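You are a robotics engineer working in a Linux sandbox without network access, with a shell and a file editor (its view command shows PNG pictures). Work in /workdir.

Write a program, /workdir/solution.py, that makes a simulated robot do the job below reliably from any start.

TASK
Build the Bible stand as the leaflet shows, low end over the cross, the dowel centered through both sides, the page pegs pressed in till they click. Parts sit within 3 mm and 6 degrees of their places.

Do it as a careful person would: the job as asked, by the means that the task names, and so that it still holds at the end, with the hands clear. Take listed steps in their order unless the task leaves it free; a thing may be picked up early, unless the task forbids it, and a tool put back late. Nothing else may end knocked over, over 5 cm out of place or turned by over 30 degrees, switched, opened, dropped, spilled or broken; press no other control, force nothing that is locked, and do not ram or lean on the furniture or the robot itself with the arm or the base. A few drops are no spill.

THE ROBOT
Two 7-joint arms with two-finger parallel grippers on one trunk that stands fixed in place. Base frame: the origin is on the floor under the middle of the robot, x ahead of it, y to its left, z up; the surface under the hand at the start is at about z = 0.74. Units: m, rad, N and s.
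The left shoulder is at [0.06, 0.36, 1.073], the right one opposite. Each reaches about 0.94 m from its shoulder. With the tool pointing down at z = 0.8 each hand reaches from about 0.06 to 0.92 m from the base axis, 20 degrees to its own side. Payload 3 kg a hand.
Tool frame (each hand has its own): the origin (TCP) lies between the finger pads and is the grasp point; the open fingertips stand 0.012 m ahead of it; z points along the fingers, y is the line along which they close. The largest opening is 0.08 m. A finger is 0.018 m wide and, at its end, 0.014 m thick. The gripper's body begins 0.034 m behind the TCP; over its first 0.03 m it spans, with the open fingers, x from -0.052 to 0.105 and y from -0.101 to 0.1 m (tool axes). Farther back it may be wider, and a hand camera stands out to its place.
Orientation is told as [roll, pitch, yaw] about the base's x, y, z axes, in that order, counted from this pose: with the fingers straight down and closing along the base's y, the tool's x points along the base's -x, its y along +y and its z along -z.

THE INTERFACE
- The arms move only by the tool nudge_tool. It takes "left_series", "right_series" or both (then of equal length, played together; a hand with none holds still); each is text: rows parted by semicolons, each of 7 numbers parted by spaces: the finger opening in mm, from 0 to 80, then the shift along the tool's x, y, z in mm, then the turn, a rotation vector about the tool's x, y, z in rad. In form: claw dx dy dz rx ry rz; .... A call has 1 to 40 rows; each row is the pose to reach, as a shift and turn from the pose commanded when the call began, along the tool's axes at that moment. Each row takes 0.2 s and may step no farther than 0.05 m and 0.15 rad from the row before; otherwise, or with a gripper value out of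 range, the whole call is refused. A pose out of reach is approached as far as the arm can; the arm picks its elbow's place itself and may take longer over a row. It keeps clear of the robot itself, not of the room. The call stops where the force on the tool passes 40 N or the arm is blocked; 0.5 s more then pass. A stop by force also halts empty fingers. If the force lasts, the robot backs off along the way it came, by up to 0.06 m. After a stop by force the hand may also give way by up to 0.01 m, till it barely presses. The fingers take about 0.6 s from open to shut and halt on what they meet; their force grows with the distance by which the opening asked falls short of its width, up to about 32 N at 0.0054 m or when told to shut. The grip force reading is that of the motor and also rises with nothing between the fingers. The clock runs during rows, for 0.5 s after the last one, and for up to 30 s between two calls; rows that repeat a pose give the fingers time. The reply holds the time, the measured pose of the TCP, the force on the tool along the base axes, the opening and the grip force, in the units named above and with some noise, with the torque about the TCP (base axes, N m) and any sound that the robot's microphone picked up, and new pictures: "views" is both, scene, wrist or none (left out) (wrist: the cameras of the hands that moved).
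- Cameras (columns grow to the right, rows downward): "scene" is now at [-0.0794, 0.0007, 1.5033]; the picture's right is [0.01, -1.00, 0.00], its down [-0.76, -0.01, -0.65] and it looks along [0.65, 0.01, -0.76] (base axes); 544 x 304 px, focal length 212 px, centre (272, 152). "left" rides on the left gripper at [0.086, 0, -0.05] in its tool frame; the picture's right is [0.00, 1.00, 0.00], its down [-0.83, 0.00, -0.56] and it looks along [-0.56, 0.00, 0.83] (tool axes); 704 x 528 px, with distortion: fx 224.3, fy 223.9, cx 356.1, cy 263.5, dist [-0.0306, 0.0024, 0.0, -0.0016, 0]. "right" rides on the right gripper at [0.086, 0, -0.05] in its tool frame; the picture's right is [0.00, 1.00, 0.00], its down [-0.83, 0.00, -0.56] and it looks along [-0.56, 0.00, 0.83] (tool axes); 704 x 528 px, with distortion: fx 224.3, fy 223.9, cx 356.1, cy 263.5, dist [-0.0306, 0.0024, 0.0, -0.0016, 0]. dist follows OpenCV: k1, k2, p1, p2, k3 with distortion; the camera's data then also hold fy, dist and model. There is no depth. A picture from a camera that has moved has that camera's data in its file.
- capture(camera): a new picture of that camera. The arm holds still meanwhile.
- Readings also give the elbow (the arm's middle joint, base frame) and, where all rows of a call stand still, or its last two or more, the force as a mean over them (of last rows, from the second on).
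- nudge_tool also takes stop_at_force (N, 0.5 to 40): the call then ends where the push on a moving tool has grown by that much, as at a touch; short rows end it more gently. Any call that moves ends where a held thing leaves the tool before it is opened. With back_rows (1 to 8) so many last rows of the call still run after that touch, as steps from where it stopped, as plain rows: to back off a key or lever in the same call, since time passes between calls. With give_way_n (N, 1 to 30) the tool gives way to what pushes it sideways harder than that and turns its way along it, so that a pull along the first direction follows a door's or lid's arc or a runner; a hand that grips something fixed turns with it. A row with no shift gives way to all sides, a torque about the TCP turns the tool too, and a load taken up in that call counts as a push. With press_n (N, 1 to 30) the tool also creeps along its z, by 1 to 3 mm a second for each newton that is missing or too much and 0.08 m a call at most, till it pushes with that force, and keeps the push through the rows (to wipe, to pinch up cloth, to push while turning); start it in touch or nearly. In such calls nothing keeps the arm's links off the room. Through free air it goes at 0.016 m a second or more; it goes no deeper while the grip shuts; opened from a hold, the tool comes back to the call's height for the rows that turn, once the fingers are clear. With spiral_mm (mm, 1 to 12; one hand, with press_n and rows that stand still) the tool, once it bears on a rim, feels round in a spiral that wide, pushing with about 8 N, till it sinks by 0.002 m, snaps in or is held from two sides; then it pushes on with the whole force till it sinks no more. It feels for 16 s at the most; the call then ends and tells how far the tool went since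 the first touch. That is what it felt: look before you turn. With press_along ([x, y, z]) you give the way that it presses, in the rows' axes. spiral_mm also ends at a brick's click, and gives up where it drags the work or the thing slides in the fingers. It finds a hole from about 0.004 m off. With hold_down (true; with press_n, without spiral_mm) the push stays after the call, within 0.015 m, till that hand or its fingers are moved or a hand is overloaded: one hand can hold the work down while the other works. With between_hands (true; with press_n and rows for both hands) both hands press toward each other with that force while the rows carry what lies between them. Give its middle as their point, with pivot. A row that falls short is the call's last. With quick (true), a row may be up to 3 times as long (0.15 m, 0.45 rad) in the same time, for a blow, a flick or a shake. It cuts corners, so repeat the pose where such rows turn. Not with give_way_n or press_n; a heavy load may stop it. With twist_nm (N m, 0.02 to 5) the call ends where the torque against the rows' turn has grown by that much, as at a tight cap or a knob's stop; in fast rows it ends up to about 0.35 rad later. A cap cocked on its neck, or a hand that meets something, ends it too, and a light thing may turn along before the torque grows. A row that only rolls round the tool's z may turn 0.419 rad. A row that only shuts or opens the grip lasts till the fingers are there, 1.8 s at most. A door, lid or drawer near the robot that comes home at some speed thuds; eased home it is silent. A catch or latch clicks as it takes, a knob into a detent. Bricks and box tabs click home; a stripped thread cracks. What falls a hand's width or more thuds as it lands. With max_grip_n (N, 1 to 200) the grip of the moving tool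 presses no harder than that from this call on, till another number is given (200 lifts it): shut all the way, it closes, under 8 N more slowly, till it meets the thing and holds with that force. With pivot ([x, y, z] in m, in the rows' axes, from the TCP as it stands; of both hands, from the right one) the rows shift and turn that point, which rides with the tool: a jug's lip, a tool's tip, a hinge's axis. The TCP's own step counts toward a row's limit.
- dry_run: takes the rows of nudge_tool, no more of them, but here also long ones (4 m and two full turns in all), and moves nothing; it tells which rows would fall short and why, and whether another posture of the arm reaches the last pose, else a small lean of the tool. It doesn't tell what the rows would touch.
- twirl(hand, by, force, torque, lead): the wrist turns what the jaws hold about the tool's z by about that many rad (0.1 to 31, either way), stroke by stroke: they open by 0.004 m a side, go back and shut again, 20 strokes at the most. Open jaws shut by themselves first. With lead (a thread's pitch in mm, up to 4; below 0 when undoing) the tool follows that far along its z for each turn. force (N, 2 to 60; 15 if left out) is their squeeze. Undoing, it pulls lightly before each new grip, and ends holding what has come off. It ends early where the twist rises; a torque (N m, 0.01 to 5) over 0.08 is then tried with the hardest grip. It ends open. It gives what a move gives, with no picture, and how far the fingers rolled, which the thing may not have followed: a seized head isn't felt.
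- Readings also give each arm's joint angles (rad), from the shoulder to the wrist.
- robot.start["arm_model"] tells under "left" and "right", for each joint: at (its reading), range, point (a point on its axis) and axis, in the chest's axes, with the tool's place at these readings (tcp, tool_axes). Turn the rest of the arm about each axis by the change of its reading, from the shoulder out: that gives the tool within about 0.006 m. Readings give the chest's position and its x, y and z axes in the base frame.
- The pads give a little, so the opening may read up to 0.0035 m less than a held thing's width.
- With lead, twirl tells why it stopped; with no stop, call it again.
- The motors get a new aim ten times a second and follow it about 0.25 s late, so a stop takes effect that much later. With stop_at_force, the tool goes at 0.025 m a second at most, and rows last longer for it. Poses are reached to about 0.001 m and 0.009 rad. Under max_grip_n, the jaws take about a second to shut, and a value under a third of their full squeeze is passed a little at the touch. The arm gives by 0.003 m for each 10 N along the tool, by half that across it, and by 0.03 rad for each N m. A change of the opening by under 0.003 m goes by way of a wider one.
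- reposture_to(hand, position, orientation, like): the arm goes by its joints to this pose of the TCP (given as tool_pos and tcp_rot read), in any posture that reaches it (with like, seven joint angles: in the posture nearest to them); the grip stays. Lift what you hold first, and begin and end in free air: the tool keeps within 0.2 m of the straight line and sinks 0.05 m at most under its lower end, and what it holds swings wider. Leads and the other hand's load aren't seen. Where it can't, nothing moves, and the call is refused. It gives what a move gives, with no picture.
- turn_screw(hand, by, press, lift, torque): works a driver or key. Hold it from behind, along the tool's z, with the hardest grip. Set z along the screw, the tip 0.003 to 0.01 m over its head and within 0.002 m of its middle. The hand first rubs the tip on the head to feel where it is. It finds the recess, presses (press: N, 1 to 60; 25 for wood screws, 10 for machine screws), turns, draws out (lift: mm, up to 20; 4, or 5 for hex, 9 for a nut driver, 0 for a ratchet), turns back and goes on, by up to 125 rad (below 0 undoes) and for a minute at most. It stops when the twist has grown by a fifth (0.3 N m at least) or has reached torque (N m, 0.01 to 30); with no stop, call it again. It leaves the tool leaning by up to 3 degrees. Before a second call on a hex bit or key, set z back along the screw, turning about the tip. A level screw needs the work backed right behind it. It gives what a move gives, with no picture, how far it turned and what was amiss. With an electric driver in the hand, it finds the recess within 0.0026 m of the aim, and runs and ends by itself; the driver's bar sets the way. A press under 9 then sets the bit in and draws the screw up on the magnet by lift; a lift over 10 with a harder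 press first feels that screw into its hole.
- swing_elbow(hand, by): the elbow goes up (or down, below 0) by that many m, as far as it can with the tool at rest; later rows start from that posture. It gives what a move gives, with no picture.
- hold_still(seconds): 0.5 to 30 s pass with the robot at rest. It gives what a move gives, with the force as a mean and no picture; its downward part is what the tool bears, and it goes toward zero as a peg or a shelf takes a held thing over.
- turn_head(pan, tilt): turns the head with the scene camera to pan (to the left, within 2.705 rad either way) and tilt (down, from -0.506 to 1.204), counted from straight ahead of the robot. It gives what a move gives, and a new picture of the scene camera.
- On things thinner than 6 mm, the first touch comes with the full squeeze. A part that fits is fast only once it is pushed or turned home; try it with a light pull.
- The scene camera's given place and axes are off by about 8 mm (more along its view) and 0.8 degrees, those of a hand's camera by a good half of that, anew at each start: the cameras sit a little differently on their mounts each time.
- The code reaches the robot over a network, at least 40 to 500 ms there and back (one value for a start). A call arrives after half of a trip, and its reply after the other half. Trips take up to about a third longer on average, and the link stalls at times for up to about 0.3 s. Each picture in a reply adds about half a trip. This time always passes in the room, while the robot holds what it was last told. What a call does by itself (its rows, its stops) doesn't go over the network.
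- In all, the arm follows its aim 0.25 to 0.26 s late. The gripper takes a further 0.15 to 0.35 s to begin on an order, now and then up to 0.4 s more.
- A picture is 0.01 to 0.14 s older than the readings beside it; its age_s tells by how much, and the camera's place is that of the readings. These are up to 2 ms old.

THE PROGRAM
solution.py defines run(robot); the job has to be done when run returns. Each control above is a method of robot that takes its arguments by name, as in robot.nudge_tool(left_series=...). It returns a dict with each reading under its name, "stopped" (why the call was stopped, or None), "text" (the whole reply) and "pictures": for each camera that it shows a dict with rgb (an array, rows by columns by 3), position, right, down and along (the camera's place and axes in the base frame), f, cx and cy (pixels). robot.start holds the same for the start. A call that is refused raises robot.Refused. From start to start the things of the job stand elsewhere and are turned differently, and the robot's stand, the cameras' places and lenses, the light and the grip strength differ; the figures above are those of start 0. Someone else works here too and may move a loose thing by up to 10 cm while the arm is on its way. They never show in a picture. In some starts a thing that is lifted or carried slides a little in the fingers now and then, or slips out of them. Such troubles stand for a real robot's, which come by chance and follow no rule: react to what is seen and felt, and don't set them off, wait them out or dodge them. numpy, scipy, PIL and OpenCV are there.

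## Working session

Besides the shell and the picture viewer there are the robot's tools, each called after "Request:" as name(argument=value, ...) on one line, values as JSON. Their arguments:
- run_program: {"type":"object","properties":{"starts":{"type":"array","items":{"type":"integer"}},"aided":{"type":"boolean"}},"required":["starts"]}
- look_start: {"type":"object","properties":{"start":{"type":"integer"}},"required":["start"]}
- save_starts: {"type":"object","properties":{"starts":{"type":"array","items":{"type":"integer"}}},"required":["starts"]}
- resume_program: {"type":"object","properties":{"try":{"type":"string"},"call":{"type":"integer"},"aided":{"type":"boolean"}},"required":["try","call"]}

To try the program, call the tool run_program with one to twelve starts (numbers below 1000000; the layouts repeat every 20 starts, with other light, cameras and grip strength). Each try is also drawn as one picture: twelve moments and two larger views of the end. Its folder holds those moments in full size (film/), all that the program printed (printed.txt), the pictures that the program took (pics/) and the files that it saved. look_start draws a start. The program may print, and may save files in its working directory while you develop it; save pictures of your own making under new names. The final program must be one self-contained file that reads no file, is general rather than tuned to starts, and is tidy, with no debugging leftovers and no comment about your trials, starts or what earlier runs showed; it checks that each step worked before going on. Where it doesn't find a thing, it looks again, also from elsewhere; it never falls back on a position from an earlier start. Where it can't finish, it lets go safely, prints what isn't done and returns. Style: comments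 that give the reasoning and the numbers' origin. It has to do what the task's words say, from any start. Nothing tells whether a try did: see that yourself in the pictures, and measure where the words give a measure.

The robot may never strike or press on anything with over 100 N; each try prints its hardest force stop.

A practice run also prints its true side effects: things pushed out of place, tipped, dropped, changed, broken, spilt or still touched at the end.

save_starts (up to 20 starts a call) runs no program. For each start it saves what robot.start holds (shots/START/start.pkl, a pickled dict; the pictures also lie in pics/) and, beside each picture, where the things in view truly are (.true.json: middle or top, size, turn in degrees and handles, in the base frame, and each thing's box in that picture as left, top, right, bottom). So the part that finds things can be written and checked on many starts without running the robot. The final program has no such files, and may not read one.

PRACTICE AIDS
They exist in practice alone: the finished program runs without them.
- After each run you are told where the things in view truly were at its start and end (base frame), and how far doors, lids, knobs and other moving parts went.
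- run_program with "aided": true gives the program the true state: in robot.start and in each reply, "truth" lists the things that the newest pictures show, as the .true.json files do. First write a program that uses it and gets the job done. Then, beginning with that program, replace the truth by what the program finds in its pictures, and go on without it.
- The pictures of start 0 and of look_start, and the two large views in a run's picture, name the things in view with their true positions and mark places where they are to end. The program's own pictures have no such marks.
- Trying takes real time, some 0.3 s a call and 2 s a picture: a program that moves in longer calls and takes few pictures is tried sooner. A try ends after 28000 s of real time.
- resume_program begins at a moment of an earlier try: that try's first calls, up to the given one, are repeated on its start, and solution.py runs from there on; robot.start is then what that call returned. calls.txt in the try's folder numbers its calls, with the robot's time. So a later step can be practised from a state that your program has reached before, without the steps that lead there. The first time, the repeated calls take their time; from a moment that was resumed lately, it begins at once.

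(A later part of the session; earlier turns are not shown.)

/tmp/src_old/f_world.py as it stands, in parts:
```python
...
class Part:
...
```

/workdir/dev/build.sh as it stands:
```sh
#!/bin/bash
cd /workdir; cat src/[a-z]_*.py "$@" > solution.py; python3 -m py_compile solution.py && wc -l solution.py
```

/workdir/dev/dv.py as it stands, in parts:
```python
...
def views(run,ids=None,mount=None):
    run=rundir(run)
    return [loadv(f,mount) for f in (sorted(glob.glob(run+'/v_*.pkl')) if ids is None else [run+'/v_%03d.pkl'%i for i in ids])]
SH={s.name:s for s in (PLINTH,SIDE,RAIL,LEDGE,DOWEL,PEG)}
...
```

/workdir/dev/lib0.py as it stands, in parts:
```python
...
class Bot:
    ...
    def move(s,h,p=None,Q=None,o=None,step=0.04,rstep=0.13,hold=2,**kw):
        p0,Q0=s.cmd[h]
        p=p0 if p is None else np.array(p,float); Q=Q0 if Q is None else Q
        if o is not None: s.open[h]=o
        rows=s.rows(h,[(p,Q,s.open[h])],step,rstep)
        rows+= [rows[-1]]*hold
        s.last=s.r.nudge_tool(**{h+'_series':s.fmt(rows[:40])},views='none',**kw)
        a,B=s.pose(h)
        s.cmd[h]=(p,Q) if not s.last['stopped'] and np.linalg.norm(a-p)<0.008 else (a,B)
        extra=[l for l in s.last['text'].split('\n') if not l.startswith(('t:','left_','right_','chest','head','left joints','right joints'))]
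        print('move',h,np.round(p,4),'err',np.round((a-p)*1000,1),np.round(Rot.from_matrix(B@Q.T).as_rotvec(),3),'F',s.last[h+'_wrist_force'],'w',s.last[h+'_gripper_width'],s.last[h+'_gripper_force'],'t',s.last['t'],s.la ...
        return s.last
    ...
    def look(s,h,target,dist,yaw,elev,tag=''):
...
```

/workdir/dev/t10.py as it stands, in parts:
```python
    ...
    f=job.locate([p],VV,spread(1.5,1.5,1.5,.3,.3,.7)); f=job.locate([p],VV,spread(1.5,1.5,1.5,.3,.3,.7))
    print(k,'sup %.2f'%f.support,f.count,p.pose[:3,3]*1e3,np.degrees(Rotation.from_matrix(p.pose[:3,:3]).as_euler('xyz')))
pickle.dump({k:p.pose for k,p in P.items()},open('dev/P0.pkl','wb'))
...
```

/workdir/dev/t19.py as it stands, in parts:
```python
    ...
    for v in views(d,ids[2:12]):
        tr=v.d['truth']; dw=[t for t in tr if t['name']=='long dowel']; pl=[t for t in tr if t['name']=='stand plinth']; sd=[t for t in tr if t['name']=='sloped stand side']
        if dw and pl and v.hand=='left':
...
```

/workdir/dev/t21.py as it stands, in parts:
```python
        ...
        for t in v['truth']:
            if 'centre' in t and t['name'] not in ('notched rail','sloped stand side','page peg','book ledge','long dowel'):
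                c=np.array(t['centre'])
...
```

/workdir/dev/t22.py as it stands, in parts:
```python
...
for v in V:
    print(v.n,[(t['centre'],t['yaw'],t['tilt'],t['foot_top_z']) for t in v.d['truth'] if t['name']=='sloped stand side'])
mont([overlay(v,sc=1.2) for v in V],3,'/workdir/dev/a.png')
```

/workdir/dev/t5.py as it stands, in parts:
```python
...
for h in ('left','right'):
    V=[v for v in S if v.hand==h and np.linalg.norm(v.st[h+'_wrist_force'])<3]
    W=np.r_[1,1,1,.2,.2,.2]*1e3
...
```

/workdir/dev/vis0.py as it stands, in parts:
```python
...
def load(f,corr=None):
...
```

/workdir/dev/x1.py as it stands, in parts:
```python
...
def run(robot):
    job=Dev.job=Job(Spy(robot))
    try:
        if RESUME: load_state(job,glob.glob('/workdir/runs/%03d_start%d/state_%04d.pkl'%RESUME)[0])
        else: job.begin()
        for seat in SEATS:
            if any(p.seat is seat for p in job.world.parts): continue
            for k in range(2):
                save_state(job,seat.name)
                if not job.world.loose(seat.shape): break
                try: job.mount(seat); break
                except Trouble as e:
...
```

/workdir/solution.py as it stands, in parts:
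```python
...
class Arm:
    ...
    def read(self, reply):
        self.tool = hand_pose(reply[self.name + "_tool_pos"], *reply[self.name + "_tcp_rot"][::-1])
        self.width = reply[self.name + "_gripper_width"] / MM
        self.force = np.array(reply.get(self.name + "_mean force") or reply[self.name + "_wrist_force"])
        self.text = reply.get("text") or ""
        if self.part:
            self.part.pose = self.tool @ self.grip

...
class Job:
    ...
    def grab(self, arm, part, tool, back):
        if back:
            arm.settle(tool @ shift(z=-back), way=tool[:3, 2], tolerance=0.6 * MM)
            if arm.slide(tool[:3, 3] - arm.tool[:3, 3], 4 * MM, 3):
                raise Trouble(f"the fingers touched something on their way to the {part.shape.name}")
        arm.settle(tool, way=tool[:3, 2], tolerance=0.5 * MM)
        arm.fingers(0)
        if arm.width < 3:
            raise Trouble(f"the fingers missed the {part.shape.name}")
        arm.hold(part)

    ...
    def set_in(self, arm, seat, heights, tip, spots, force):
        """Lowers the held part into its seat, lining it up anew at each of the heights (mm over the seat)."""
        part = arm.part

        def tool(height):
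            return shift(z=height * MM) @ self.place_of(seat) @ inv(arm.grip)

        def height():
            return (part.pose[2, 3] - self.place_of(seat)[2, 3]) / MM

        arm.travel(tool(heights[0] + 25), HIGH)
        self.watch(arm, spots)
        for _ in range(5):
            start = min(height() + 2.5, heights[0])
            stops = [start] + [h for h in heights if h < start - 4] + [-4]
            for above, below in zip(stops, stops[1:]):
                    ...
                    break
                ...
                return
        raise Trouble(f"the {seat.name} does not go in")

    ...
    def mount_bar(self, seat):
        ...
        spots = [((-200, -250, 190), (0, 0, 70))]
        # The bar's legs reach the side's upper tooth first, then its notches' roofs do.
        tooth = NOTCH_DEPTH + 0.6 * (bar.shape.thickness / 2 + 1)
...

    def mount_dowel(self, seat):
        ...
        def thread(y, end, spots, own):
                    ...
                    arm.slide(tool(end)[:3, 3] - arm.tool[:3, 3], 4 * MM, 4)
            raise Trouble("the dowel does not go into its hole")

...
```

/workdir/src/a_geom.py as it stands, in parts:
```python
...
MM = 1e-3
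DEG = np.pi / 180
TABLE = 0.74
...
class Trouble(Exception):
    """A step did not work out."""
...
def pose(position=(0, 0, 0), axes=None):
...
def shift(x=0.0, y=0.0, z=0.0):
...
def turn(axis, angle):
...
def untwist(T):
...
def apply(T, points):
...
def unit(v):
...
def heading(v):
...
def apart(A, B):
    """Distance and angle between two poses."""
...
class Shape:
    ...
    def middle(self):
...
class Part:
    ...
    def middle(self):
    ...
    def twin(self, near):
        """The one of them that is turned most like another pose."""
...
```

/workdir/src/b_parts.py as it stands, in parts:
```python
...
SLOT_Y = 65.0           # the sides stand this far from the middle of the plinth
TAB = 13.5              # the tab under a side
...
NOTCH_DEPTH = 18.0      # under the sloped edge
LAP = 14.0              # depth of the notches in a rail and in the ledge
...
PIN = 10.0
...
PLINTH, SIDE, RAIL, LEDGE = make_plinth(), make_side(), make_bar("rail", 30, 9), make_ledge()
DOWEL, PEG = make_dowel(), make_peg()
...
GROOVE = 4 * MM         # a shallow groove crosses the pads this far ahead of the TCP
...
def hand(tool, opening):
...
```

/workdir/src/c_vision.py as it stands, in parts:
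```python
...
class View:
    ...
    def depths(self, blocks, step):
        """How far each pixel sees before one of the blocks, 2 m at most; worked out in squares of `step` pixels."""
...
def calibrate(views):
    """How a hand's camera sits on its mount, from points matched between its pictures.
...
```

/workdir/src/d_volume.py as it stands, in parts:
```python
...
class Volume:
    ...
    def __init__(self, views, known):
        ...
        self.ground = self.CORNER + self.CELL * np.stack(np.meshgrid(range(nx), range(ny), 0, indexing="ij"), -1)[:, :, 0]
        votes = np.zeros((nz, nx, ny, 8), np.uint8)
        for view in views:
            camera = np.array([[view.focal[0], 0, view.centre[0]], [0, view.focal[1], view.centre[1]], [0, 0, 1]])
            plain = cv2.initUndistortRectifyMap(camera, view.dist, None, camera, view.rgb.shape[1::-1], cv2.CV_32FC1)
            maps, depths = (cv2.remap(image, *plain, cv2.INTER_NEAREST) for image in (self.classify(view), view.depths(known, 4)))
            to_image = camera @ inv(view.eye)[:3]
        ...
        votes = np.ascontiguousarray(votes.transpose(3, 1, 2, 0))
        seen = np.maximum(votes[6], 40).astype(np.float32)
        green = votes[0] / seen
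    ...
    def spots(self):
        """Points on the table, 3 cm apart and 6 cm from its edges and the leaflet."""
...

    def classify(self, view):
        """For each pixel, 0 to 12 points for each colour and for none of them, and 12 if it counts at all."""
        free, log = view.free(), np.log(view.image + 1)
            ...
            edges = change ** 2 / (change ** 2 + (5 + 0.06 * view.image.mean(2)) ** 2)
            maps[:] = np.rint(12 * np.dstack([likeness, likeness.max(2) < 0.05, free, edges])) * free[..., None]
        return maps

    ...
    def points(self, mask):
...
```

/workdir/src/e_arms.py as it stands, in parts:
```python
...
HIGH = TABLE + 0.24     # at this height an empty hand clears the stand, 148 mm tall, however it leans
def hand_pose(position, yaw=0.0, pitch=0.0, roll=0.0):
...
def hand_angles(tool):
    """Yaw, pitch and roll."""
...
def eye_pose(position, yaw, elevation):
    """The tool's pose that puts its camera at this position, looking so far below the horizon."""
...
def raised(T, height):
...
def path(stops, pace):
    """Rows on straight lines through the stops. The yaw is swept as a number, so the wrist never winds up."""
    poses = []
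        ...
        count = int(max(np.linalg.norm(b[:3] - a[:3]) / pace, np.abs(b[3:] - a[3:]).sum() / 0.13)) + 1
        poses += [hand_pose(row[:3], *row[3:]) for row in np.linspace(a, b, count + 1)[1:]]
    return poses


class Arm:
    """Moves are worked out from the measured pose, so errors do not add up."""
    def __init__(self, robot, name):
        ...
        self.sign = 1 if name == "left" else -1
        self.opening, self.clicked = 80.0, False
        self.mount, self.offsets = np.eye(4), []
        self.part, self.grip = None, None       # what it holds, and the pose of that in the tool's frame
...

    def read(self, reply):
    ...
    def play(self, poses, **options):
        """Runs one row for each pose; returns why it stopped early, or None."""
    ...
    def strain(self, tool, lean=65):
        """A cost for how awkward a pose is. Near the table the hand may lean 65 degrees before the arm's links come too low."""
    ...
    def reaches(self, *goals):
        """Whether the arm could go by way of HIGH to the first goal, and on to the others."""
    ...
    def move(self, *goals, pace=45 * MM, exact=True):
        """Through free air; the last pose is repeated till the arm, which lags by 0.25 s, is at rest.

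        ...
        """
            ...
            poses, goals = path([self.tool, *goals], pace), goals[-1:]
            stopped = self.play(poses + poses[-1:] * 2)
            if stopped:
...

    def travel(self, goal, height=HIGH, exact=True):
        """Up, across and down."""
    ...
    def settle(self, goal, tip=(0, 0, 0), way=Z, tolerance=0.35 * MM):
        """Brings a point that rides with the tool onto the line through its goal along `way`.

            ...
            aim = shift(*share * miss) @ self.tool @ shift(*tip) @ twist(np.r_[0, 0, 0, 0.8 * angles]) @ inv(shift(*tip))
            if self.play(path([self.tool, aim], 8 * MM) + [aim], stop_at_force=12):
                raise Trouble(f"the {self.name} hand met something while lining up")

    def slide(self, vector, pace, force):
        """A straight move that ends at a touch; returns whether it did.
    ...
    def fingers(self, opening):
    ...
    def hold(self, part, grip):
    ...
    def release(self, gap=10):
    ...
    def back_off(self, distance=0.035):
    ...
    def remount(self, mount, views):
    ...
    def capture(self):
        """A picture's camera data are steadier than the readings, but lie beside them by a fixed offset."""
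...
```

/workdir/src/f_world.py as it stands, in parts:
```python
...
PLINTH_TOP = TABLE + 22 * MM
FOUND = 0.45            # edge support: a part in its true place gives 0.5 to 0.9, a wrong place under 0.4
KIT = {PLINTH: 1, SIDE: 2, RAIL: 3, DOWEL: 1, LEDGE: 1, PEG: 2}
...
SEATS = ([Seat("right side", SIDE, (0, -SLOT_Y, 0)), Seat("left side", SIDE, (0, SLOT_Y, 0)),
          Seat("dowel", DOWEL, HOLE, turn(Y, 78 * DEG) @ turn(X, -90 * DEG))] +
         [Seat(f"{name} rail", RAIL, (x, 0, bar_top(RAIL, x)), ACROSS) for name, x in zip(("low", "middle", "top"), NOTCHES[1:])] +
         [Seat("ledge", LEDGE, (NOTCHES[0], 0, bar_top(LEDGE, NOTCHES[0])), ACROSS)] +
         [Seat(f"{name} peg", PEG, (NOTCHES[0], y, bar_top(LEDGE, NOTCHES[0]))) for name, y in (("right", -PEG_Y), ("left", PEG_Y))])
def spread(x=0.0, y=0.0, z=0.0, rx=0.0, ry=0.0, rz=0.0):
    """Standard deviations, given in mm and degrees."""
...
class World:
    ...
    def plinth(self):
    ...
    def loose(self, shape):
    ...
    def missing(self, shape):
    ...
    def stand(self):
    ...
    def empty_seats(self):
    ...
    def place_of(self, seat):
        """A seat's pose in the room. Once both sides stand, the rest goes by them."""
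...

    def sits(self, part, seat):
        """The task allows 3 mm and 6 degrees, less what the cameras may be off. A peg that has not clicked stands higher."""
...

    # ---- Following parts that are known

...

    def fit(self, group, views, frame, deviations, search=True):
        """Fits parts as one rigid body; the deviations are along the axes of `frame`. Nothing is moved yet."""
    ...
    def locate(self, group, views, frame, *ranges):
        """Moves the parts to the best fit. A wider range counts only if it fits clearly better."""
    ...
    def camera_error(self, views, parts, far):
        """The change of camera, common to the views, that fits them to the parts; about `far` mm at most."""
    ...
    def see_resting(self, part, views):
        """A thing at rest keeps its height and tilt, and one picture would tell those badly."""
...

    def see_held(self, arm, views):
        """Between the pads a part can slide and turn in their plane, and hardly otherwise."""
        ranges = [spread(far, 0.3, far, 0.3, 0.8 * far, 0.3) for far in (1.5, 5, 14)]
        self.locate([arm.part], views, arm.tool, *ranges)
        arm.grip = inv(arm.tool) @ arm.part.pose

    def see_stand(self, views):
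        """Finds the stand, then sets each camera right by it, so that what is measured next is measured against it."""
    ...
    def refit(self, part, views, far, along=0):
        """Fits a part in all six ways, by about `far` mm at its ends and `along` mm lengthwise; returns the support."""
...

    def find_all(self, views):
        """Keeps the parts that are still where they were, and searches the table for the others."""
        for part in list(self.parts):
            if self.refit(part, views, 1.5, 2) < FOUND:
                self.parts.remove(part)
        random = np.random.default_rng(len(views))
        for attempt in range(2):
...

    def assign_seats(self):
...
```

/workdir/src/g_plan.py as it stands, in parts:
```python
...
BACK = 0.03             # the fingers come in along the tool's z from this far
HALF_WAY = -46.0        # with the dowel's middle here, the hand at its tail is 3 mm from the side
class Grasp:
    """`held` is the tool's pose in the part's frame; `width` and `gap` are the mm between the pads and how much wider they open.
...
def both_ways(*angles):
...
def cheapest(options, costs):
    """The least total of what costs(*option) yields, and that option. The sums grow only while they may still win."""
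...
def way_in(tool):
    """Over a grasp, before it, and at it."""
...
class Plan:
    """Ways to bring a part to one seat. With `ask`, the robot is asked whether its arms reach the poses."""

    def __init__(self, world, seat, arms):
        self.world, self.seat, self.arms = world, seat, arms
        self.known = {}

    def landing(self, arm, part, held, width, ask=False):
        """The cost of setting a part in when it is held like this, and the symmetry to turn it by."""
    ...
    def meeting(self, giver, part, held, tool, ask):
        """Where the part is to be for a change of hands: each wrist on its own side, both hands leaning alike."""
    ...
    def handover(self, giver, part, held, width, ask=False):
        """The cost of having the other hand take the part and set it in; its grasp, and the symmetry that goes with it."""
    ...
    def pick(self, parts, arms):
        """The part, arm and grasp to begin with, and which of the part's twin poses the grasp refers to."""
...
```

```bash
cd /workdir && python3 - <<'E'
def sub(f,a,b,n=1):
    s=open(f).read(); assert a in s,(f,a); open(f,'w').write(s.replace(a,b,n))
D='src/d_volume.py'
sub(D,'''        votes = np.zeros((nz, nx, ny, 8), np.uint8)
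''','''        votes, full = np.zeros((nz, nx, ny, 8), np.uint8), 255 // len(views)
''')
sub(D,'(self.classify(view), view.depths(known, 4))','(self.classify(view, full), view.depths(known, 4))')
sub(D,'np.maximum(votes[6], 40).astype(np.float32)','np.maximum(votes[6], np.float32(3.3 * full))     # fewer than four pictures prove little')
sub(D,'''    def classify(self, view):
        """For each pixel, 0 to 12 points for each colour and for none of them, and 12 if it counts at all."""''','''    def classify(self, view, full):
        """For each pixel, up to `full` points for each colour, for none of them, for counting at all, and for an edge."""''')
sub(D,'np.rint(12 * np.dstack','np.rint(full * np.dstack')
W='src/f_world.py'
sub(W,'''    def find_all(self, views):
        """Keeps the parts that are still where they were, and searches the table for the others."""
        for part in list(self.parts):
            if self.refit(part, views, 1.5, 2) < FOUND:
                self.parts.remove(part)
''','''    def review(self, views):
        """Forgets all but those parts of the stand that are still to be seen in their places."""
        if not self.plinth:
            self.parts = []
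            return
        self.parts = self.stand()
        motion = self.fit(self.parts, views, self.plinth.pose, spread(6, 6, rz=3)).motion
        for part in self.parts:
            part.pose = motion @ part.pose
        self.parts = [part for part in self.parts if self.refit(part, views, 1.5, 2) > FOUND]

    def find_all(self, views):
        """Searches the table for the parts that are missing."""
''')
sub(W,'''    def see_held(self, arm, views):''','''    def see_held(self, arm, views, *more):''')
sub(W,'self.locate([arm.part], views, arm.tool, *ranges)','self.locate([arm.part], views, arm.tool, *ranges, *more)')
sub(W,'''    # ---- Following parts''','''    def offset(self, part, seat):
        """Where a part is, in mm along the axes of a seat."""
        return apply(inv(self.place_of(seat)), part.pose[:3, 3]) / MM

    def engaged(self, part, seat):
        """Whether a part is so far in its seat that it stays there when let go."""
        if part.shape is not DOWEL:
            return np.linalg.norm(self.offset(part, seat)) < 9
        hole = apply(inv(part.pose) @ self.place_of(seat), -SLOT_Y * MM * Z) / MM
        return np.linalg.norm(hole[:2]) < 3 and abs(hole[2]) < 85

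    # ---- Following parts''')
E_='src/e_arms.py'
sub(E_,'''    """Rows on straight lines through the stops. The yaw is swept as a number, so the wrist never winds up."""''','''    """Rows on straight lines through the stops, with one more at each, lest the arm cut the corner.

    The yaw is swept as a number, so the wrist never winds up.
    """''')
sub(E_,'np.linspace(a, b, count + 1)[1:]]\n','np.linspace(a, b, count + 1)[1:]] + [goal]\n')
sub(E_,'self.play(poses + poses[-1:] * 2)','self.play(poses + poses[-1:])')
sub(E_,'path([self.tool, aim], 8 * MM) + [aim], ','path([self.tool, aim], 8 * MM), ')
sub(E_,'''        self.opening, self.clicked = 80.0, False
''','''        self.other, self.opening, self.clicked = None, 80.0, False
''')
P='src/g_plan.py'
sub(P,'''    def __init__(self, world, seat, arms):
        self.world, self.seat, self.arms = world, seat, arms
        self.known = {}
''','''    def __init__(self, world, seat):
        self.world, self.seat, self.known = world, seat, {}
''')
E
cat > src/h_task.py <<'E'


# --------------------------------------------------------------------------
# The job.
# --------------------------------------------------------------------------

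# Where the left camera looks over the table from (x, y, z, yaw, elevation); mirrored for the right.
SURVEY = [(0.38, 0.26, 1.10, 0, 75), (0.48, 0.42, 1.02, -75, 55), (0.57, 0.24, 1.06, -90, 85),
          (0.31, 0.22, 1.00, -25, 52), (0.40, 0.04, 1.01, 0, 68), (0.54, -0.02, 1.03, 55, 62),
          (0.34, 0.12, 1.04, 35, 80)]
# Where the free left camera watches a part go in from, in mm from the plinth; mirrored for the right.
SPOTS = {SIDE: (-160, 320, 170), DOWEL: (-170, 210, 170), RAIL: (-200, 250, 190), LEDGE: (-200, 250, 190), PEG: (-170, 250, 170)}
FIRST_HOLE_SPOTS = [(-250, 20, 180), (-90, 150, 290)]
# If a part does not enter twice, the cameras are taken to be off, and it is tried 1 mm to each side.
NUDGES = [shift(x * MM, y * MM) for x, y in ((0, 0), (0, 0), (0, 1), (0, -1), (1, 0), (-1, 0))]


def gates(shape):
    """The heights over its seat, in mm, at which a part first meets something, and where its lowest end is."""
    if shape is SIDE:
        return [TAB], -TAB
    if shape is PEG:
        return [PIN], -PIN
    # A bar's legs reach the side's upper tooth first, then the roofs of its notches do.
    tooth = NOTCH_DEPTH + 0.6 * (shape.thickness / 2 + 1)
    return [tooth + LAP, tooth], LAP - shape.height


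class Job:
    def __init__(self, robot):
        self.robot, self.world = robot, World()
        self.arms = self.left, self.right = Arm(robot, "left"), Arm(robot, "right")
        self.left.other, self.right.other = self.right, self.left
        self.seat = SEATS[0]        # the one being worked on

    def park(self, arm):
        goal = hand_pose((0.40, 0.42 * arm.sign, TABLE + 0.36))
        if apart(arm.tool, goal)[0] > 10 * MM:
            arm.travel(goal)

    # ---- Looking

    def survey(self):
        """Finds all parts and which of them sit in their seats. For a missing one it looks again, from farther out and in."""
        world, views = self.world, {arm: [] for arm in self.arms}
        for outward in (0, 0.11, -0.07):
            for arm in self.arms:
                arm.opening = 80
                for x, y, z, yaw, elevation in SURVEY:
                    arm.move(eye_pose(np.array([x, (y + outward) * arm.sign, z]), yaw * arm.sign * DEG, elevation * DEG), exact=False)
                    views[arm].append(arm.capture())
                self.park(arm)
                if not world.parts:
                    arm.remount(calibrate(views[arm]), views[arm])
            both = views[self.left] + views[self.right]
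            if not outward:
                world.review(both)
            world.find_all(both)
            if not any(map(world.missing, KIT)):
                break
        if not world.plinth:
            raise Trouble("the plinth is not to be seen")
        # The parts' known sizes then take the cameras' errors from 1 mm down to 0.3 mm.
        for _ in range(2):
            for arm in self.arms:
                arm.remount(arm.mount @ world.camera_error(views[arm], world.parts, 1.0), views[arm])
            for part in world.parts:
                world.refit(part, both, 1)
        world.assign_seats()

    def watch(self, arm, spots):
        """Finds the stand, and what this hand holds, in its own picture and in the other hand's from these spots."""
        watcher, goals, views = arm.other, [], []
        watcher.opening = 80
        for spot in spots:
            eye, target = apply(self.world.plinth.pose, np.array([spot, (0, 0, 55)]) * [MM, watcher.sign * MM, MM])
            goals.append(eye_pose(eye, heading(target - eye), np.arcsin(unit(eye - target)[2])))
        for goal in sorted(goals, key=lambda T: apart(T, watcher.tool)[0]):
            if apart(watcher.tool, goal)[0] > 30 * MM:
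                watcher.travel(goal, exact=False)
            views.append(watcher.capture())
        views.append(arm.capture())
        self.world.see_stand(views)
        if arm.part:
            self.world.see_held(arm, views)
        return views

    # ---- Taking and carrying

    def take(self, plan, parts, arms):
        """Closes a hand on one of the parts, after a look at it from 9 and from 3 cm."""
        if not parts:
            raise Trouble(f"no {plan.seat.shape.name} is to be seen")
        for arm in self.arms:
            self.park(arm)
        part, arm, grasp, place = plan.pick(parts, arms)
        part.pose, arm.opening = place, grasp.opening
        arm.travel(way_in(part.pose @ grasp.tool)[0])
        views = [arm.capture()]
        self.world.see_resting(part, views)
        arm.move(way_in(part.pose @ grasp.tool)[1])
        self.world.see_resting(part, views + [arm.capture()])
        self.grab(arm, part, grasp)
        return arm

    def grab(self, arm, part, grasp):
        tool = part.pose @ grasp.tool
        arm.settle(tool @ shift(z=-BACK), way=tool[:3, 2], tolerance=0.6 * MM)
        if arm.slide(tool[:3, 3] - arm.tool[:3, 3], 4 * MM, 3) and apart(arm.tool, tool)[0] > 2.5 * MM:
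            raise Trouble(f"the fingers touched something on their way to the {part.shape.name}")
        arm.settle(tool, way=0 * Z, tolerance=0.55 * MM)
        arm.fingers(0)
        # The pads give by up to 3.5 mm, and a part held aslant may come straight.
        if not 0.85 * grasp.width - 3 < arm.width < 1.1 * grasp.width + 2:
            arm.fingers(max(grasp.opening, arm.width + 6))
            raise Trouble(f"the fingers missed the {part.shape.name}")
        arm.hold(part, inv(grasp.held))

    def lift(self, arm):
        """Out of a holder or a seat. The heaviest part weighs 1 N, the plinth 4 N."""
        if arm.slide(0.03 * Z, 6 * MM, 4):
            name = arm.part.shape.name
            arm.release()
            raise Trouble(f"the {name} is caught")

    def carry(self, arm, goal):
        """No higher than the way needs, so that a part that slips does not fall far."""
        def crowding(tool):
            bodies = hand(tool, arm.width), Part(arm.part.shape, tool @ arm.grip)
            return sum(self.world.crowding(body, 12, [arm.part]) for body in bodies)

        allowed = min(crowding(goal), 5) + 0.5
        for height in np.arange(TABLE + 0.04, TABLE + 0.35, 0.02):
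            if all(crowding(tool) < allowed for tool in path([raised(arm.tool, height), raised(goal, height)], 15 * MM)):
                break
        arm.travel(goal, height)

    def hand_over(self, giver, plan):
        """The other hand takes the part in the air, by a grasp that suits the seat."""
        taker, part, held = giver.other, giver.part, inv(giver.grip)
        option = plan.handover(giver, part, held, giver.width, ask=True)[1]
        if option is None:
            raise Trouble(f"the {part.shape.name} cannot be set in as it is held")
        grasp, symmetry = option
        place, = plan.meeting(giver, part, held, symmetry @ grasp.held, ask=True)[1]
        self.carry(giver, place @ held)
        giver.hold(part, giver.grip @ symmetry)
        taker.opening, views = grasp.opening, [giver.capture()]
        for back in (0.09, BACK):
            taker.move(part.pose @ grasp.held @ shift(z=-back))
            views.append(taker.capture())
            self.world.see_held(giver, views, spread(3, 1.5, 3, 12, 3, 2))
        self.grab(taker, part, grasp)
        giver.release()
        giver.back_off(0.07)
        self.park(giver)
        return taker

    def fetch(self, plan):
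        """Gets a part for the seat into a hand, held so that it can go in."""
        arm = self.take(plan, self.world.loose(plan.seat.shape), self.arms)
        self.lift(arm)
        for last in (False, True):
            option = plan.landing(arm, arm.part, inv(arm.grip), arm.width, ask=True)[1]
            if option:
                arm.hold(arm.part, arm.grip @ inv(option[0]))
                return arm
            if not last:
                arm = self.hand_over(arm, plan)
        raise Trouble(f"the {arm.name} hand does not get to the seat of the {plan.seat.name}")

    def put_down(self, arm):
        """Lays the held part on a free spot of the table. Its pose in the fingers may be in doubt, so it feels its way down."""
        self.lift(arm)
        part = arm.part

        def costs(tool):
            yield arm.strain(tool, 100) + 10 * apart(tool, arm.tool)[0]
            yield self.world.crowding(Part(part.shape, tool @ arm.grip), 30, [part])
            yield self.world.crowding(hand(tool, arm.width + 10), 30, [part])
            yield 0 if arm.reaches(tool) else np.inf

        foot = np.r_[part.middle()[:2], part.points()[:, 2].min() - 5 * MM]
        option = cheapest(zip(shift(*spot) @ turn(Z, yaw * DEG) @ shift(*-foot) @ arm.tool
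                              for spot in self.world.spots for yaw in both_ways(45, 90)), costs)[1]
        if option:
            self.carry(arm, shift(z=0.05) @ option[0])
        arm.slide(Z * (TABLE - 3 * MM - part.points()[:, 2].min()), 2 * MM, 2)
        arm.release()

    def clear_hands(self):
        """Wherever a step broke off: nothing stays in the hands, and they leave the table."""
        for arm in sorted(self.arms, key=lambda arm: arm.part is not None):
            if arm.part and self.world.engaged(arm.part, self.seat):
                arm.release()
            elif arm.part:
                self.put_down(arm)
            if arm.opening < 80:
                arm.back_off()
            self.park(arm)

    # ---- Setting in

    def set_in(self, arm, plan):
        """Lowers the held part into its seat, lining it up anew 2 mm before each thing it could meet."""
        world, seat, part = self.world, plan.seat, arm.part
        heights, tip = gates(part.shape)

        def tool(height, nudge=np.eye(4)):
            return world.place_of(seat) @ nudge @ shift(z=height * MM) @ inv(arm.grip)

        self.carry(arm, tool(heights[0] + 24))
        self.watch(arm, [SPOTS[part.shape]])
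        for nudge in NUDGES:
            if plan.landing(arm, part, inv(arm.grip), arm.width)[1] is None:
                raise Trouble(f"the {part.shape.name} has slid too far in the fingers")
            start = min(world.offset(part, seat)[2] + 2.5, heights[0] + 2)
            stops = [start] + [height + 2 for height in heights if height + 6 < start] + [-4]
            for above, below in zip(stops, stops[1:]):
                arm.settle(tool(above, nudge), apply(arm.grip, tip * MM * Z))
                if arm.slide(Z * (below - world.offset(part, seat)[2]) * MM, 1.5 * MM, 3 if part.shape is PEG else 5):
                    break
            self.watch(arm, [SPOTS[part.shape]])
            # A peg's pin goes in by 3 mm before its catch bears.
            if world.offset(part, seat)[2] < (8.5 if part.shape is PEG else 2):
                return
        raise Trouble(f"the {seat.name} does not go in")

    def press(self, arm, seat):
        """Presses a peg ever harder till it clicks. The arm gives 0.3 mm for each N."""
        arm.clicked = False
        for force in (9, 15, 22, 30):
            arm.slide(-Z * (self.world.offset(arm.part, seat)[2] + 3 + 0.3 * force) * MM, 1 * MM, force)
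            if arm.clicked:
                return
        raise Trouble(f"the {seat.name} does not click")

    def push(self, arm, seat, end, spots):
        """Moves the held dowel along the holes' line till its middle is `end` mm from the stand's."""
        world, dowel, nudges = self.world, arm.part, iter(NUDGES)

        def tool(y, nudge=np.eye(4)):
            return world.place_of(seat) @ nudge @ shift(z=y * MM) @ inv(arm.grip)

        for _ in range(4 + len(NUDGES)):
            self.watch(arm, spots)
            at, way = world.offset(dowel, seat)[2], world.place_of(seat)[:3, 2]
            if abs(at - end) < (2.5 if end else 1):
                return
            # The plinth slides at 2 N, so a missed hole may not be felt: the tip goes in by 7 mm, then comes a look.
            face = next((y for y in (-SLOT_Y - 94.5, SLOT_Y - 94.5) if at < y + 4 < end), None)
            if face is None:
                arm.settle(tool(at), way=way, tolerance=0.6 * MM)
                arm.slide(tool(min(end, at + 60))[:3, 3] - arm.tool[:3, 3], 4 * MM, 3)
            else:
                arm.settle(tool(face - 2.5, next(nudges, NUDGES[0])), apply(arm.grip, 70 * MM * Z), way, 0.5 * MM)
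                arm.slide(way * (face + 7.5 - world.offset(dowel, seat)[2]) * MM, 1.5 * MM, 3)
        raise Trouble("the dowel does not go into its hole")

    def thread(self, plan):
        """The right hand brings the dowel through the first side; the left takes it between the sides, near the second hole."""
        world, seat, left, right = self.world, plan.seat, self.left, self.right
        dowel = next((part for part in world.loose(DOWEL) if world.engaged(part, seat)), None)
        if dowel is None:
            dowel = self.fetch(plan).part
            self.carry(right, world.place_of(seat) @ shift(z=(-SLOT_Y - 110) * MM) @ inv(right.grip))
        elif world.offset(dowel, seat)[2] < SLOT_Y - 91:
            self.take(plan, [dowel], [right])
        if right.part:
            self.push(right, seat, HALF_WAY, FIRST_HOLE_SPOTS)
        for _ in range(4):
            # Between the sides, its body and its camera leave the hand the stretch from y = 2 to 28.
            at = world.offset(dowel, seat)[2]
            end = at + np.clip(-at, -26, 26)
            dowel.pose = dowel.twin(world.place_of(seat))
            held = shift(z=(2 + max(0, at - end) - at) * MM) @ turn(X, np.pi) @ hand_pose((0, 0, 0), pitch=-90 * DEG) @ shift(z=-GROOVE)
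            grasp = Grasp(0, held, 10, 12)
            left.opening = grasp.opening
            if apart(left.tool, dowel.pose @ held)[0] > 0.07:
                left.travel(way_in(dowel.pose @ held)[0])
            self.grab(left, dowel, grasp)
            if right.part:
                right.release()
                right.back_off()
                self.park(right)
            self.push(left, seat, end, [SPOTS[DOWEL]])
            if not end:
                return left
            left.release()
            left.back_off(BACK)
        raise Trouble("the dowel does not come to the middle")

    def mount(self, seat):
        world, plan, self.seat = self.world, Plan(self.world, seat), seat
        if seat.shape is DOWEL:
            arm = self.thread(plan)
        else:
            arm = self.fetch(plan)
            self.set_in(arm, plan)
        if seat.shape is PEG:
            self.press(arm, seat)
        part = arm.part
        arm.release()
        arm.back_off()
        # Let go, it must be seen in its seat, which leaves it little play but along its way in.
        part.pose = world.place_of(seat)
        views = self.watch(arm, [SPOTS[seat.shape]])
        part.pose = world.place_of(seat)
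        world.locate([part], views, part.pose, spread(0.5, 0.5, 2, 0.5, 0.8, 0.4))
        if not world.sits(part, seat):
            raise Trouble(f"the {seat.name} does not sit")
        part.pose, part.seat = world.place_of(seat), seat

    def build(self):
        """After any trouble, and at the end, the whole table is looked over anew; the work goes on from what is seen."""
        troubles = []
        for _ in range(14):
            try:
                self.clear_hands()
                if troubles.count(self.seat) > 4:
                    break
                self.survey()
                if not self.world.empty_seats():
                    print("The stand is built.")
                    return
                for seat in self.world.empty_seats():
                    self.mount(seat)
            except (Trouble, self.robot.Refused) as trouble:
                print(f"At the {self.seat.name}: {trouble}.")
                troubles.append(self.seat)
        print("Not done: " + (", ".join(seat.name for seat in self.world.empty_seats()) or "the last check") + ".")


def run(robot):
    Job(robot).build()
E
cat > dev/hook.py <<'E'

# ======================= dev instrumentation =======================
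import pickle, time, traceback, sys, glob, builtins
np.set_printoptions(suppress=True,linewidth=220,precision=2)
class Dev: cost={}; w0=time.time(); n=0; t=0; calls=0; save=True; last_truth=[]; truth={}; job=None; log=None; sups=[]; on_call=None; dry=0
def log(*a):
    if Dev.log is None: Dev.log=open('log.txt','w')
    builtins.print(*a,file=Dev.log,flush=True)
def print(*a,**k): log('>>>',*a); builtins.print('#%d'%Dev.calls,*a)
def _note_truth(r):
    tr=r.get('truth')
    if isinstance(tr,dict): tr=tr.get('things',[]) if 'things' in tr else [t for v in tr.values() for t in (v['things'] if isinstance(v,dict) else v)]
    Dev.last_truth=tr or Dev.last_truth
class Spy:
    def __init__(s,r): s.r=r; s.start=r.start; s.Refused=r.Refused; _note_truth(r.start)
    def __getattr__(s,name):
        def f(**kw):
            if Dev.on_call: kw=Dev.on_call(name,kw) or kw
            w0=time.time(); t0=Dev.t; r=getattr(s.r,name)(**kw); c=Dev.cost.setdefault(name,[0,0,0]); c[0]+=1; c[1]+=time.time()-w0; c[2]+=r.get('t',t0)-t0; Dev.t=r.get('t',Dev.t); _note_truth(r)
            Dev.calls+=name!='dry_run' or DRY_COUNTS
            extra=[l for l in (r.get('text') or '').split('\n') if l and not l.startswith(('t:','left_','right_','chest','head','left joints','right joints','every row'))]
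            extra=[l.replace('the force on the tool changed by as much as was asked; the commanded pose now lies on the row\'s line, as far along as the tool got','touch') for l in extra]
            if name!='capture' and extra: log('      #%d t=%.1f'%(Dev.calls,Dev.t),name[:3],' | '.join(extra)[:260])
            Dev.reply=r
            return r
        return f
DRY_COUNTS=True
def _fmt(T): return '%s %s'%(T[:3,3]*1e3,np.degrees(Rotation.from_matrix(T[:3,:3]).as_euler('xyz')))
def wrapm(cls,name,after=None,before=None):
    old=getattr(cls,name)
    def new(self,*a,**k):
        b=before(self,*a,**k) if before else None
        r=old(self,*a,**k)
        if after: after(self,r,b,*a,**k)
        return r
    setattr(cls,name,new)
def _F(a): return np.array(Dev.reply.get(a.name+'_mean force') or Dev.reply.get(a.name+'_wrist_force') or [0,0,0])
def _settled(self,r,b,goal,tip=(0,0,0),*a,**k):
    log('    settle #%d calls=%d miss'%(Dev.calls,Dev.calls-b),(apply(self.tool,tip)-apply(goal,tip))*1e3,untwist(inv(goal)@self.tool)[3:]*1e3)
wrapm(Arm,'settle',_settled,lambda *a,**k:Dev.calls)
wrapm(Arm,'slide',lambda self,r,b,v,*a,**k:log('    slide #%d'%Dev.calls,self.name,'asked',np.array(v)*1e3,'went',(self.tool[:3,3]-b)*1e3,'stop',r,'F',_F(self),'w %.1f'%self.width),lambda self,*a,**k:self.tool[:3,3].copy())
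wrapm(Arm,'fingers',lambda self,r,b,o,*a,**k:log('    fingers #%d'%Dev.calls,self.name,'%.0f'%o,'w %.1f'%self.width,'F',_F(self)))
wrapm(Arm,'travel',lambda self,r,b,g,height=HIGH,**k:self.part and log('    carried #%d'%Dev.calls,self.name,'at %.2f'%height))
def _parts(job): return [(p.shape.name,p.pose,p.seat and p.seat.name,[a.name for a in job.arms if a.part is p]) for p in job.world.parts]
def _captured(self,v,b):
    Dev.n+=1; v.n=Dev.n; v.hand=self.name; v.truth=Dev.last_truth
    if Dev.save:
        d=dict(png=cv2.imencode('.png',v.rgb)[1],nominal=v.nominal,eye=v.eye,blockers=v.blockers,focal=v.focal,centre=v.centre,dist=v.dist,hand=self.name,
               tools={a.name:a.tool for a in (self,self.other)},widths={a.name:a.width for a in (self,self.other)},call=Dev.calls,truth=Dev.last_truth,parts=_parts(Dev.job))
        pickle.dump(d,open('v_%03d.pkl'%Dev.n,'wb'))
wrapm(Arm,'capture',_captured)
wrapm(World,'fit',lambda self,fit,b,*a,**k:Dev.sups.append('%.2f'%fit.support))
_loc=World.locate
def _locate(self,group,views,*a,**k):
    Dev.sups=[]; ids=[v.n for v in views]; head='  locate #%d %s+%d v%s'%(Dev.calls,group[0].shape.name,len(group)-1,ids if len(ids)<5 else 'many')
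    try: fit=_loc(self,group,views,*a,**k)
    except Trouble: log(head,'FAILED',Dev.sups); raise
    seat=Dev.job.seat
    log(head,'sup','/'.join(Dev.sups),'n %d x'%fit.count,fit.x[:3]*1e3,np.degrees(fit.x[3:6]),*(('seat',_fmt(inv(self.place_of(seat))@group[0].pose)) if group[0].shape is seat.shape else ('at',_fmt(group[0].pose)))); return fit
World.locate=_locate
def _picked(self,r,b,*a,**k):
    part,arm,g,place=r; T=place@g.tool
    log('  pick %.1fs'%(time.process_time()-b),arm.name,part.shape.name,'tcp',T[:3,3]*1e3,'ypr',np.degrees(hand_angles(T)),'held at',g.held[:3,3]*1e3,'cost %.1f open %.0f'%(g.cost,g.opening),'crowd %.1f'%self.world.crowding(hand(T,g.opening),4,[part]))
wrapm(Plan,'pick',_picked,lambda *a,**k:time.process_time())
for _n in ('hand_over','put_down'): wrapm(Job,_n,None,lambda self,*a,_n=_n,**k:print(_n))
wrapm(World,'refit',lambda self,r,b,part,*a,**k:setattr(part,'sup',r))
wrapm(World,'review',lambda self,r,b,views:log('  review',[(p.shape.name,'%.2f'%p.sup,p in self.parts) for p in b if hasattr(p,'sup')]),lambda self,views:self.stand() if self.plinth else [])
def _found(self,r,b,views):
    Dev.views=views; log('  find_all v%d-%d %.0fs missing'%(min(v.n for v in views),max(v.n for v in views),time.process_time()-b),{s.name:self.missing(s) for s in KIT if self.missing(s)})
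wrapm(World,'find_all',_found,lambda *a:time.process_time())
TN={'stand plinth':PLINTH,'sloped stand side':SIDE,'notched rail':RAIL,'book ledge':LEDGE,'long dowel':DOWEL,'page peg':PEG}
def _surveyed(self,r,b):
    w=self.world; tr={(t['name'],tuple(t['centre'])):t for v in Dev.views for t in v.truth if t['name'] in TN and 'centre' in t}; worst=0
    for p in w.parts:
        c=[(np.linalg.norm(p.middle()-t['centre'])*1e3,t['tilt']) for t in tr.values() if TN[t['name']] is p.shape]; e=min(c) if c else (-1,-1); worst=max(worst,e[0])
        log('   ',p.shape.name,'sup %.2f'%getattr(p,'sup',0),_fmt(p.pose),'truth err %.1f tilt %s'%e,*((p.seat.name,_fmt(inv(w.place_of(p.seat))@p.twin(w.place_of(p.seat)))) if p.seat else ()))
    if worst>2.5: print('SURVEY ERROR %.1f'%worst)
    Dev.final=list(tr.values())
wrapm(Job,'survey',_surveyed)
def verdict():
    T=getattr(Dev,'final',[]); pl=[t for t in T if t['name']=='stand plinth']
    if not pl: return 'no truth'
    F=shift(*pl[0]['centre'][:2],PLINTH_TOP)@Dev.job.world.plinth.pose@shift(*-Dev.job.world.plinth.pose[:3,:3].T@Dev.job.world.plinth.pose[:3,3]); out=[]
    for s in SEATS:
        c=[np.linalg.norm(apply(F@s.pose,s.shape.middle)-t['centre'])*1e3 for t in T if TN[t['name']] is s.shape]; out.append(min(c) if c else 99)
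    return ('GOOD ' if max(out)<2.6 else 'BAD ')+' '.join('%.1f'%x for x in out)
def save_state(job,tag):
    pickle.dump(dict(parts=_parts(job),clutter=job.world.clutter,spots=job.world.spots,calls=Dev.calls,n=Dev.n,arms={a.name:dict(opening=a.opening,mount=a.mount,offsets=a.offsets,grip=a.grip) for a in job.arms}),open('state_%04d.pkl'%Dev.calls,'wb'))
    log('== %s  (call %d, t=%.0f) wall %.0f cpu %.0f'%(tag,Dev.calls,Dev.t,time.time()-Dev.w0,time.process_time()))
wrapm(Job,'mount',None,lambda self,seat:save_state(self,seat.name))
wrapm(Job,'survey',None,lambda self:save_state(self,'survey'))
def load_state(job,f):
    d=pickle.load(open(f,'rb')); SH={s.name:s for s in KIT}; ST={s.name:s for s in SEATS}
    job.world.parts=[Part(SH[n],T) for n,T,s,h in d['parts']]; job.world.clutter=d['clutter']; job.world.spots=d['spots']; Dev.calls=d['calls']; Dev.n=d['n']
    for p,q in zip(job.world.parts,d['parts']): p.seat=ST.get(q[2])
    for a in job.arms: a.__dict__.update(d['arms'][a.name])
RESUME=None; SKIP_SURVEY=False
def run(robot):
    job=Dev.job=Job(Spy(robot))
    try:
        if RESUME:
            load_state(job,glob.glob('/workdir/runs/%03d_start%d/state_%04d.pkl'%RESUME)[0])
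            if SKIP_SURVEY:
                def once(): del job.survey
                job.survey=once
        job.build()
    except Exception: traceback.print_exc(file=sys.stdout,limit=-3)
    print(verdict(),'t=%.0f wall %.0f cpu %.0f pics %d'%(Dev.t,time.time()-Dev.w0,time.process_time(),Dev.n))
E
dev/build.sh dev/hook.py; grep -c dry_run runs/013_start0/calls.txt; grep -A9 "== right peg" runs/012_start4/printed.txt | tail -1; grep "NOTE.*pressed\|snap" runs/012_start4/printed.txt | cut -c1-150
```

```text
1780 solution.py
19
  locate #278 plinth+7 v[70, 71] sup 0.56/0.56 n 2342 x [-0.24 -0.75  0.  ] [ 0.   -0.   -0.04] at [589.43  78.69 761.2 ] [-0.   -0.    3.15]
  NOTE #284 pressed in seat frame [0.44 0.46 8.02] [-0.14 -0.05  0.1 ] F [-0.5 -0.4 -0.7]
  NOTE #285 pressed in seat frame [0.23 0.27 5.32] [-0.14 -0.05  0.1 ] F [-0.2 -0.6  0. ]
      #286 t=555.6 heard: snap | stopped in row 12 (right hand): touch
  NOTE #286 pressed in seat frame [0.44 0.46 0.82] [-0.14 -0.05  0.1 ] F [ 0.1 -0.1  0.9]
  NOTE #287 pressed in seat frame [0.42 0.59 0.73] [-0.08 -0.28  0.1 ] F [-0.5 -0.2  0.8]
  NOTE #289 pressed in seat frame [-0.08  0.55  0.74] [-0.09 -0.29  0.16] F [-0.5 -0.2  0.8]
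  NOTE #313 pressed in seat frame [-0.29  0.13  7.72] [0.19 0.01 0.21] F [0.3 1.2 0.4]
  NOTE #314 pressed in seat frame [-0.11 -0.18  4.62] [0.19 0.01 0.21] F [-0.1  0.2  0.3]
      #315 t=613.7 heard: snap | stopped in row 12 (left hand): touch
  NOTE #315 pressed in seat frame [0.63 0.1  0.75] [ 0.19 -0.34  0.33] F [-0.6  1.3  1.2]
  NOTE #316 pressed in seat frame [ 0.27 -1.01  0.87] [ 0.13 -0.62  0.2 ] F [-1.   0.9  2.5]
  NOTE #318 pressed in seat frame [-0.16 -0.83  0.66] [ 0.15 -0.44  0.23] F [-1.   0.9  2.5]
```

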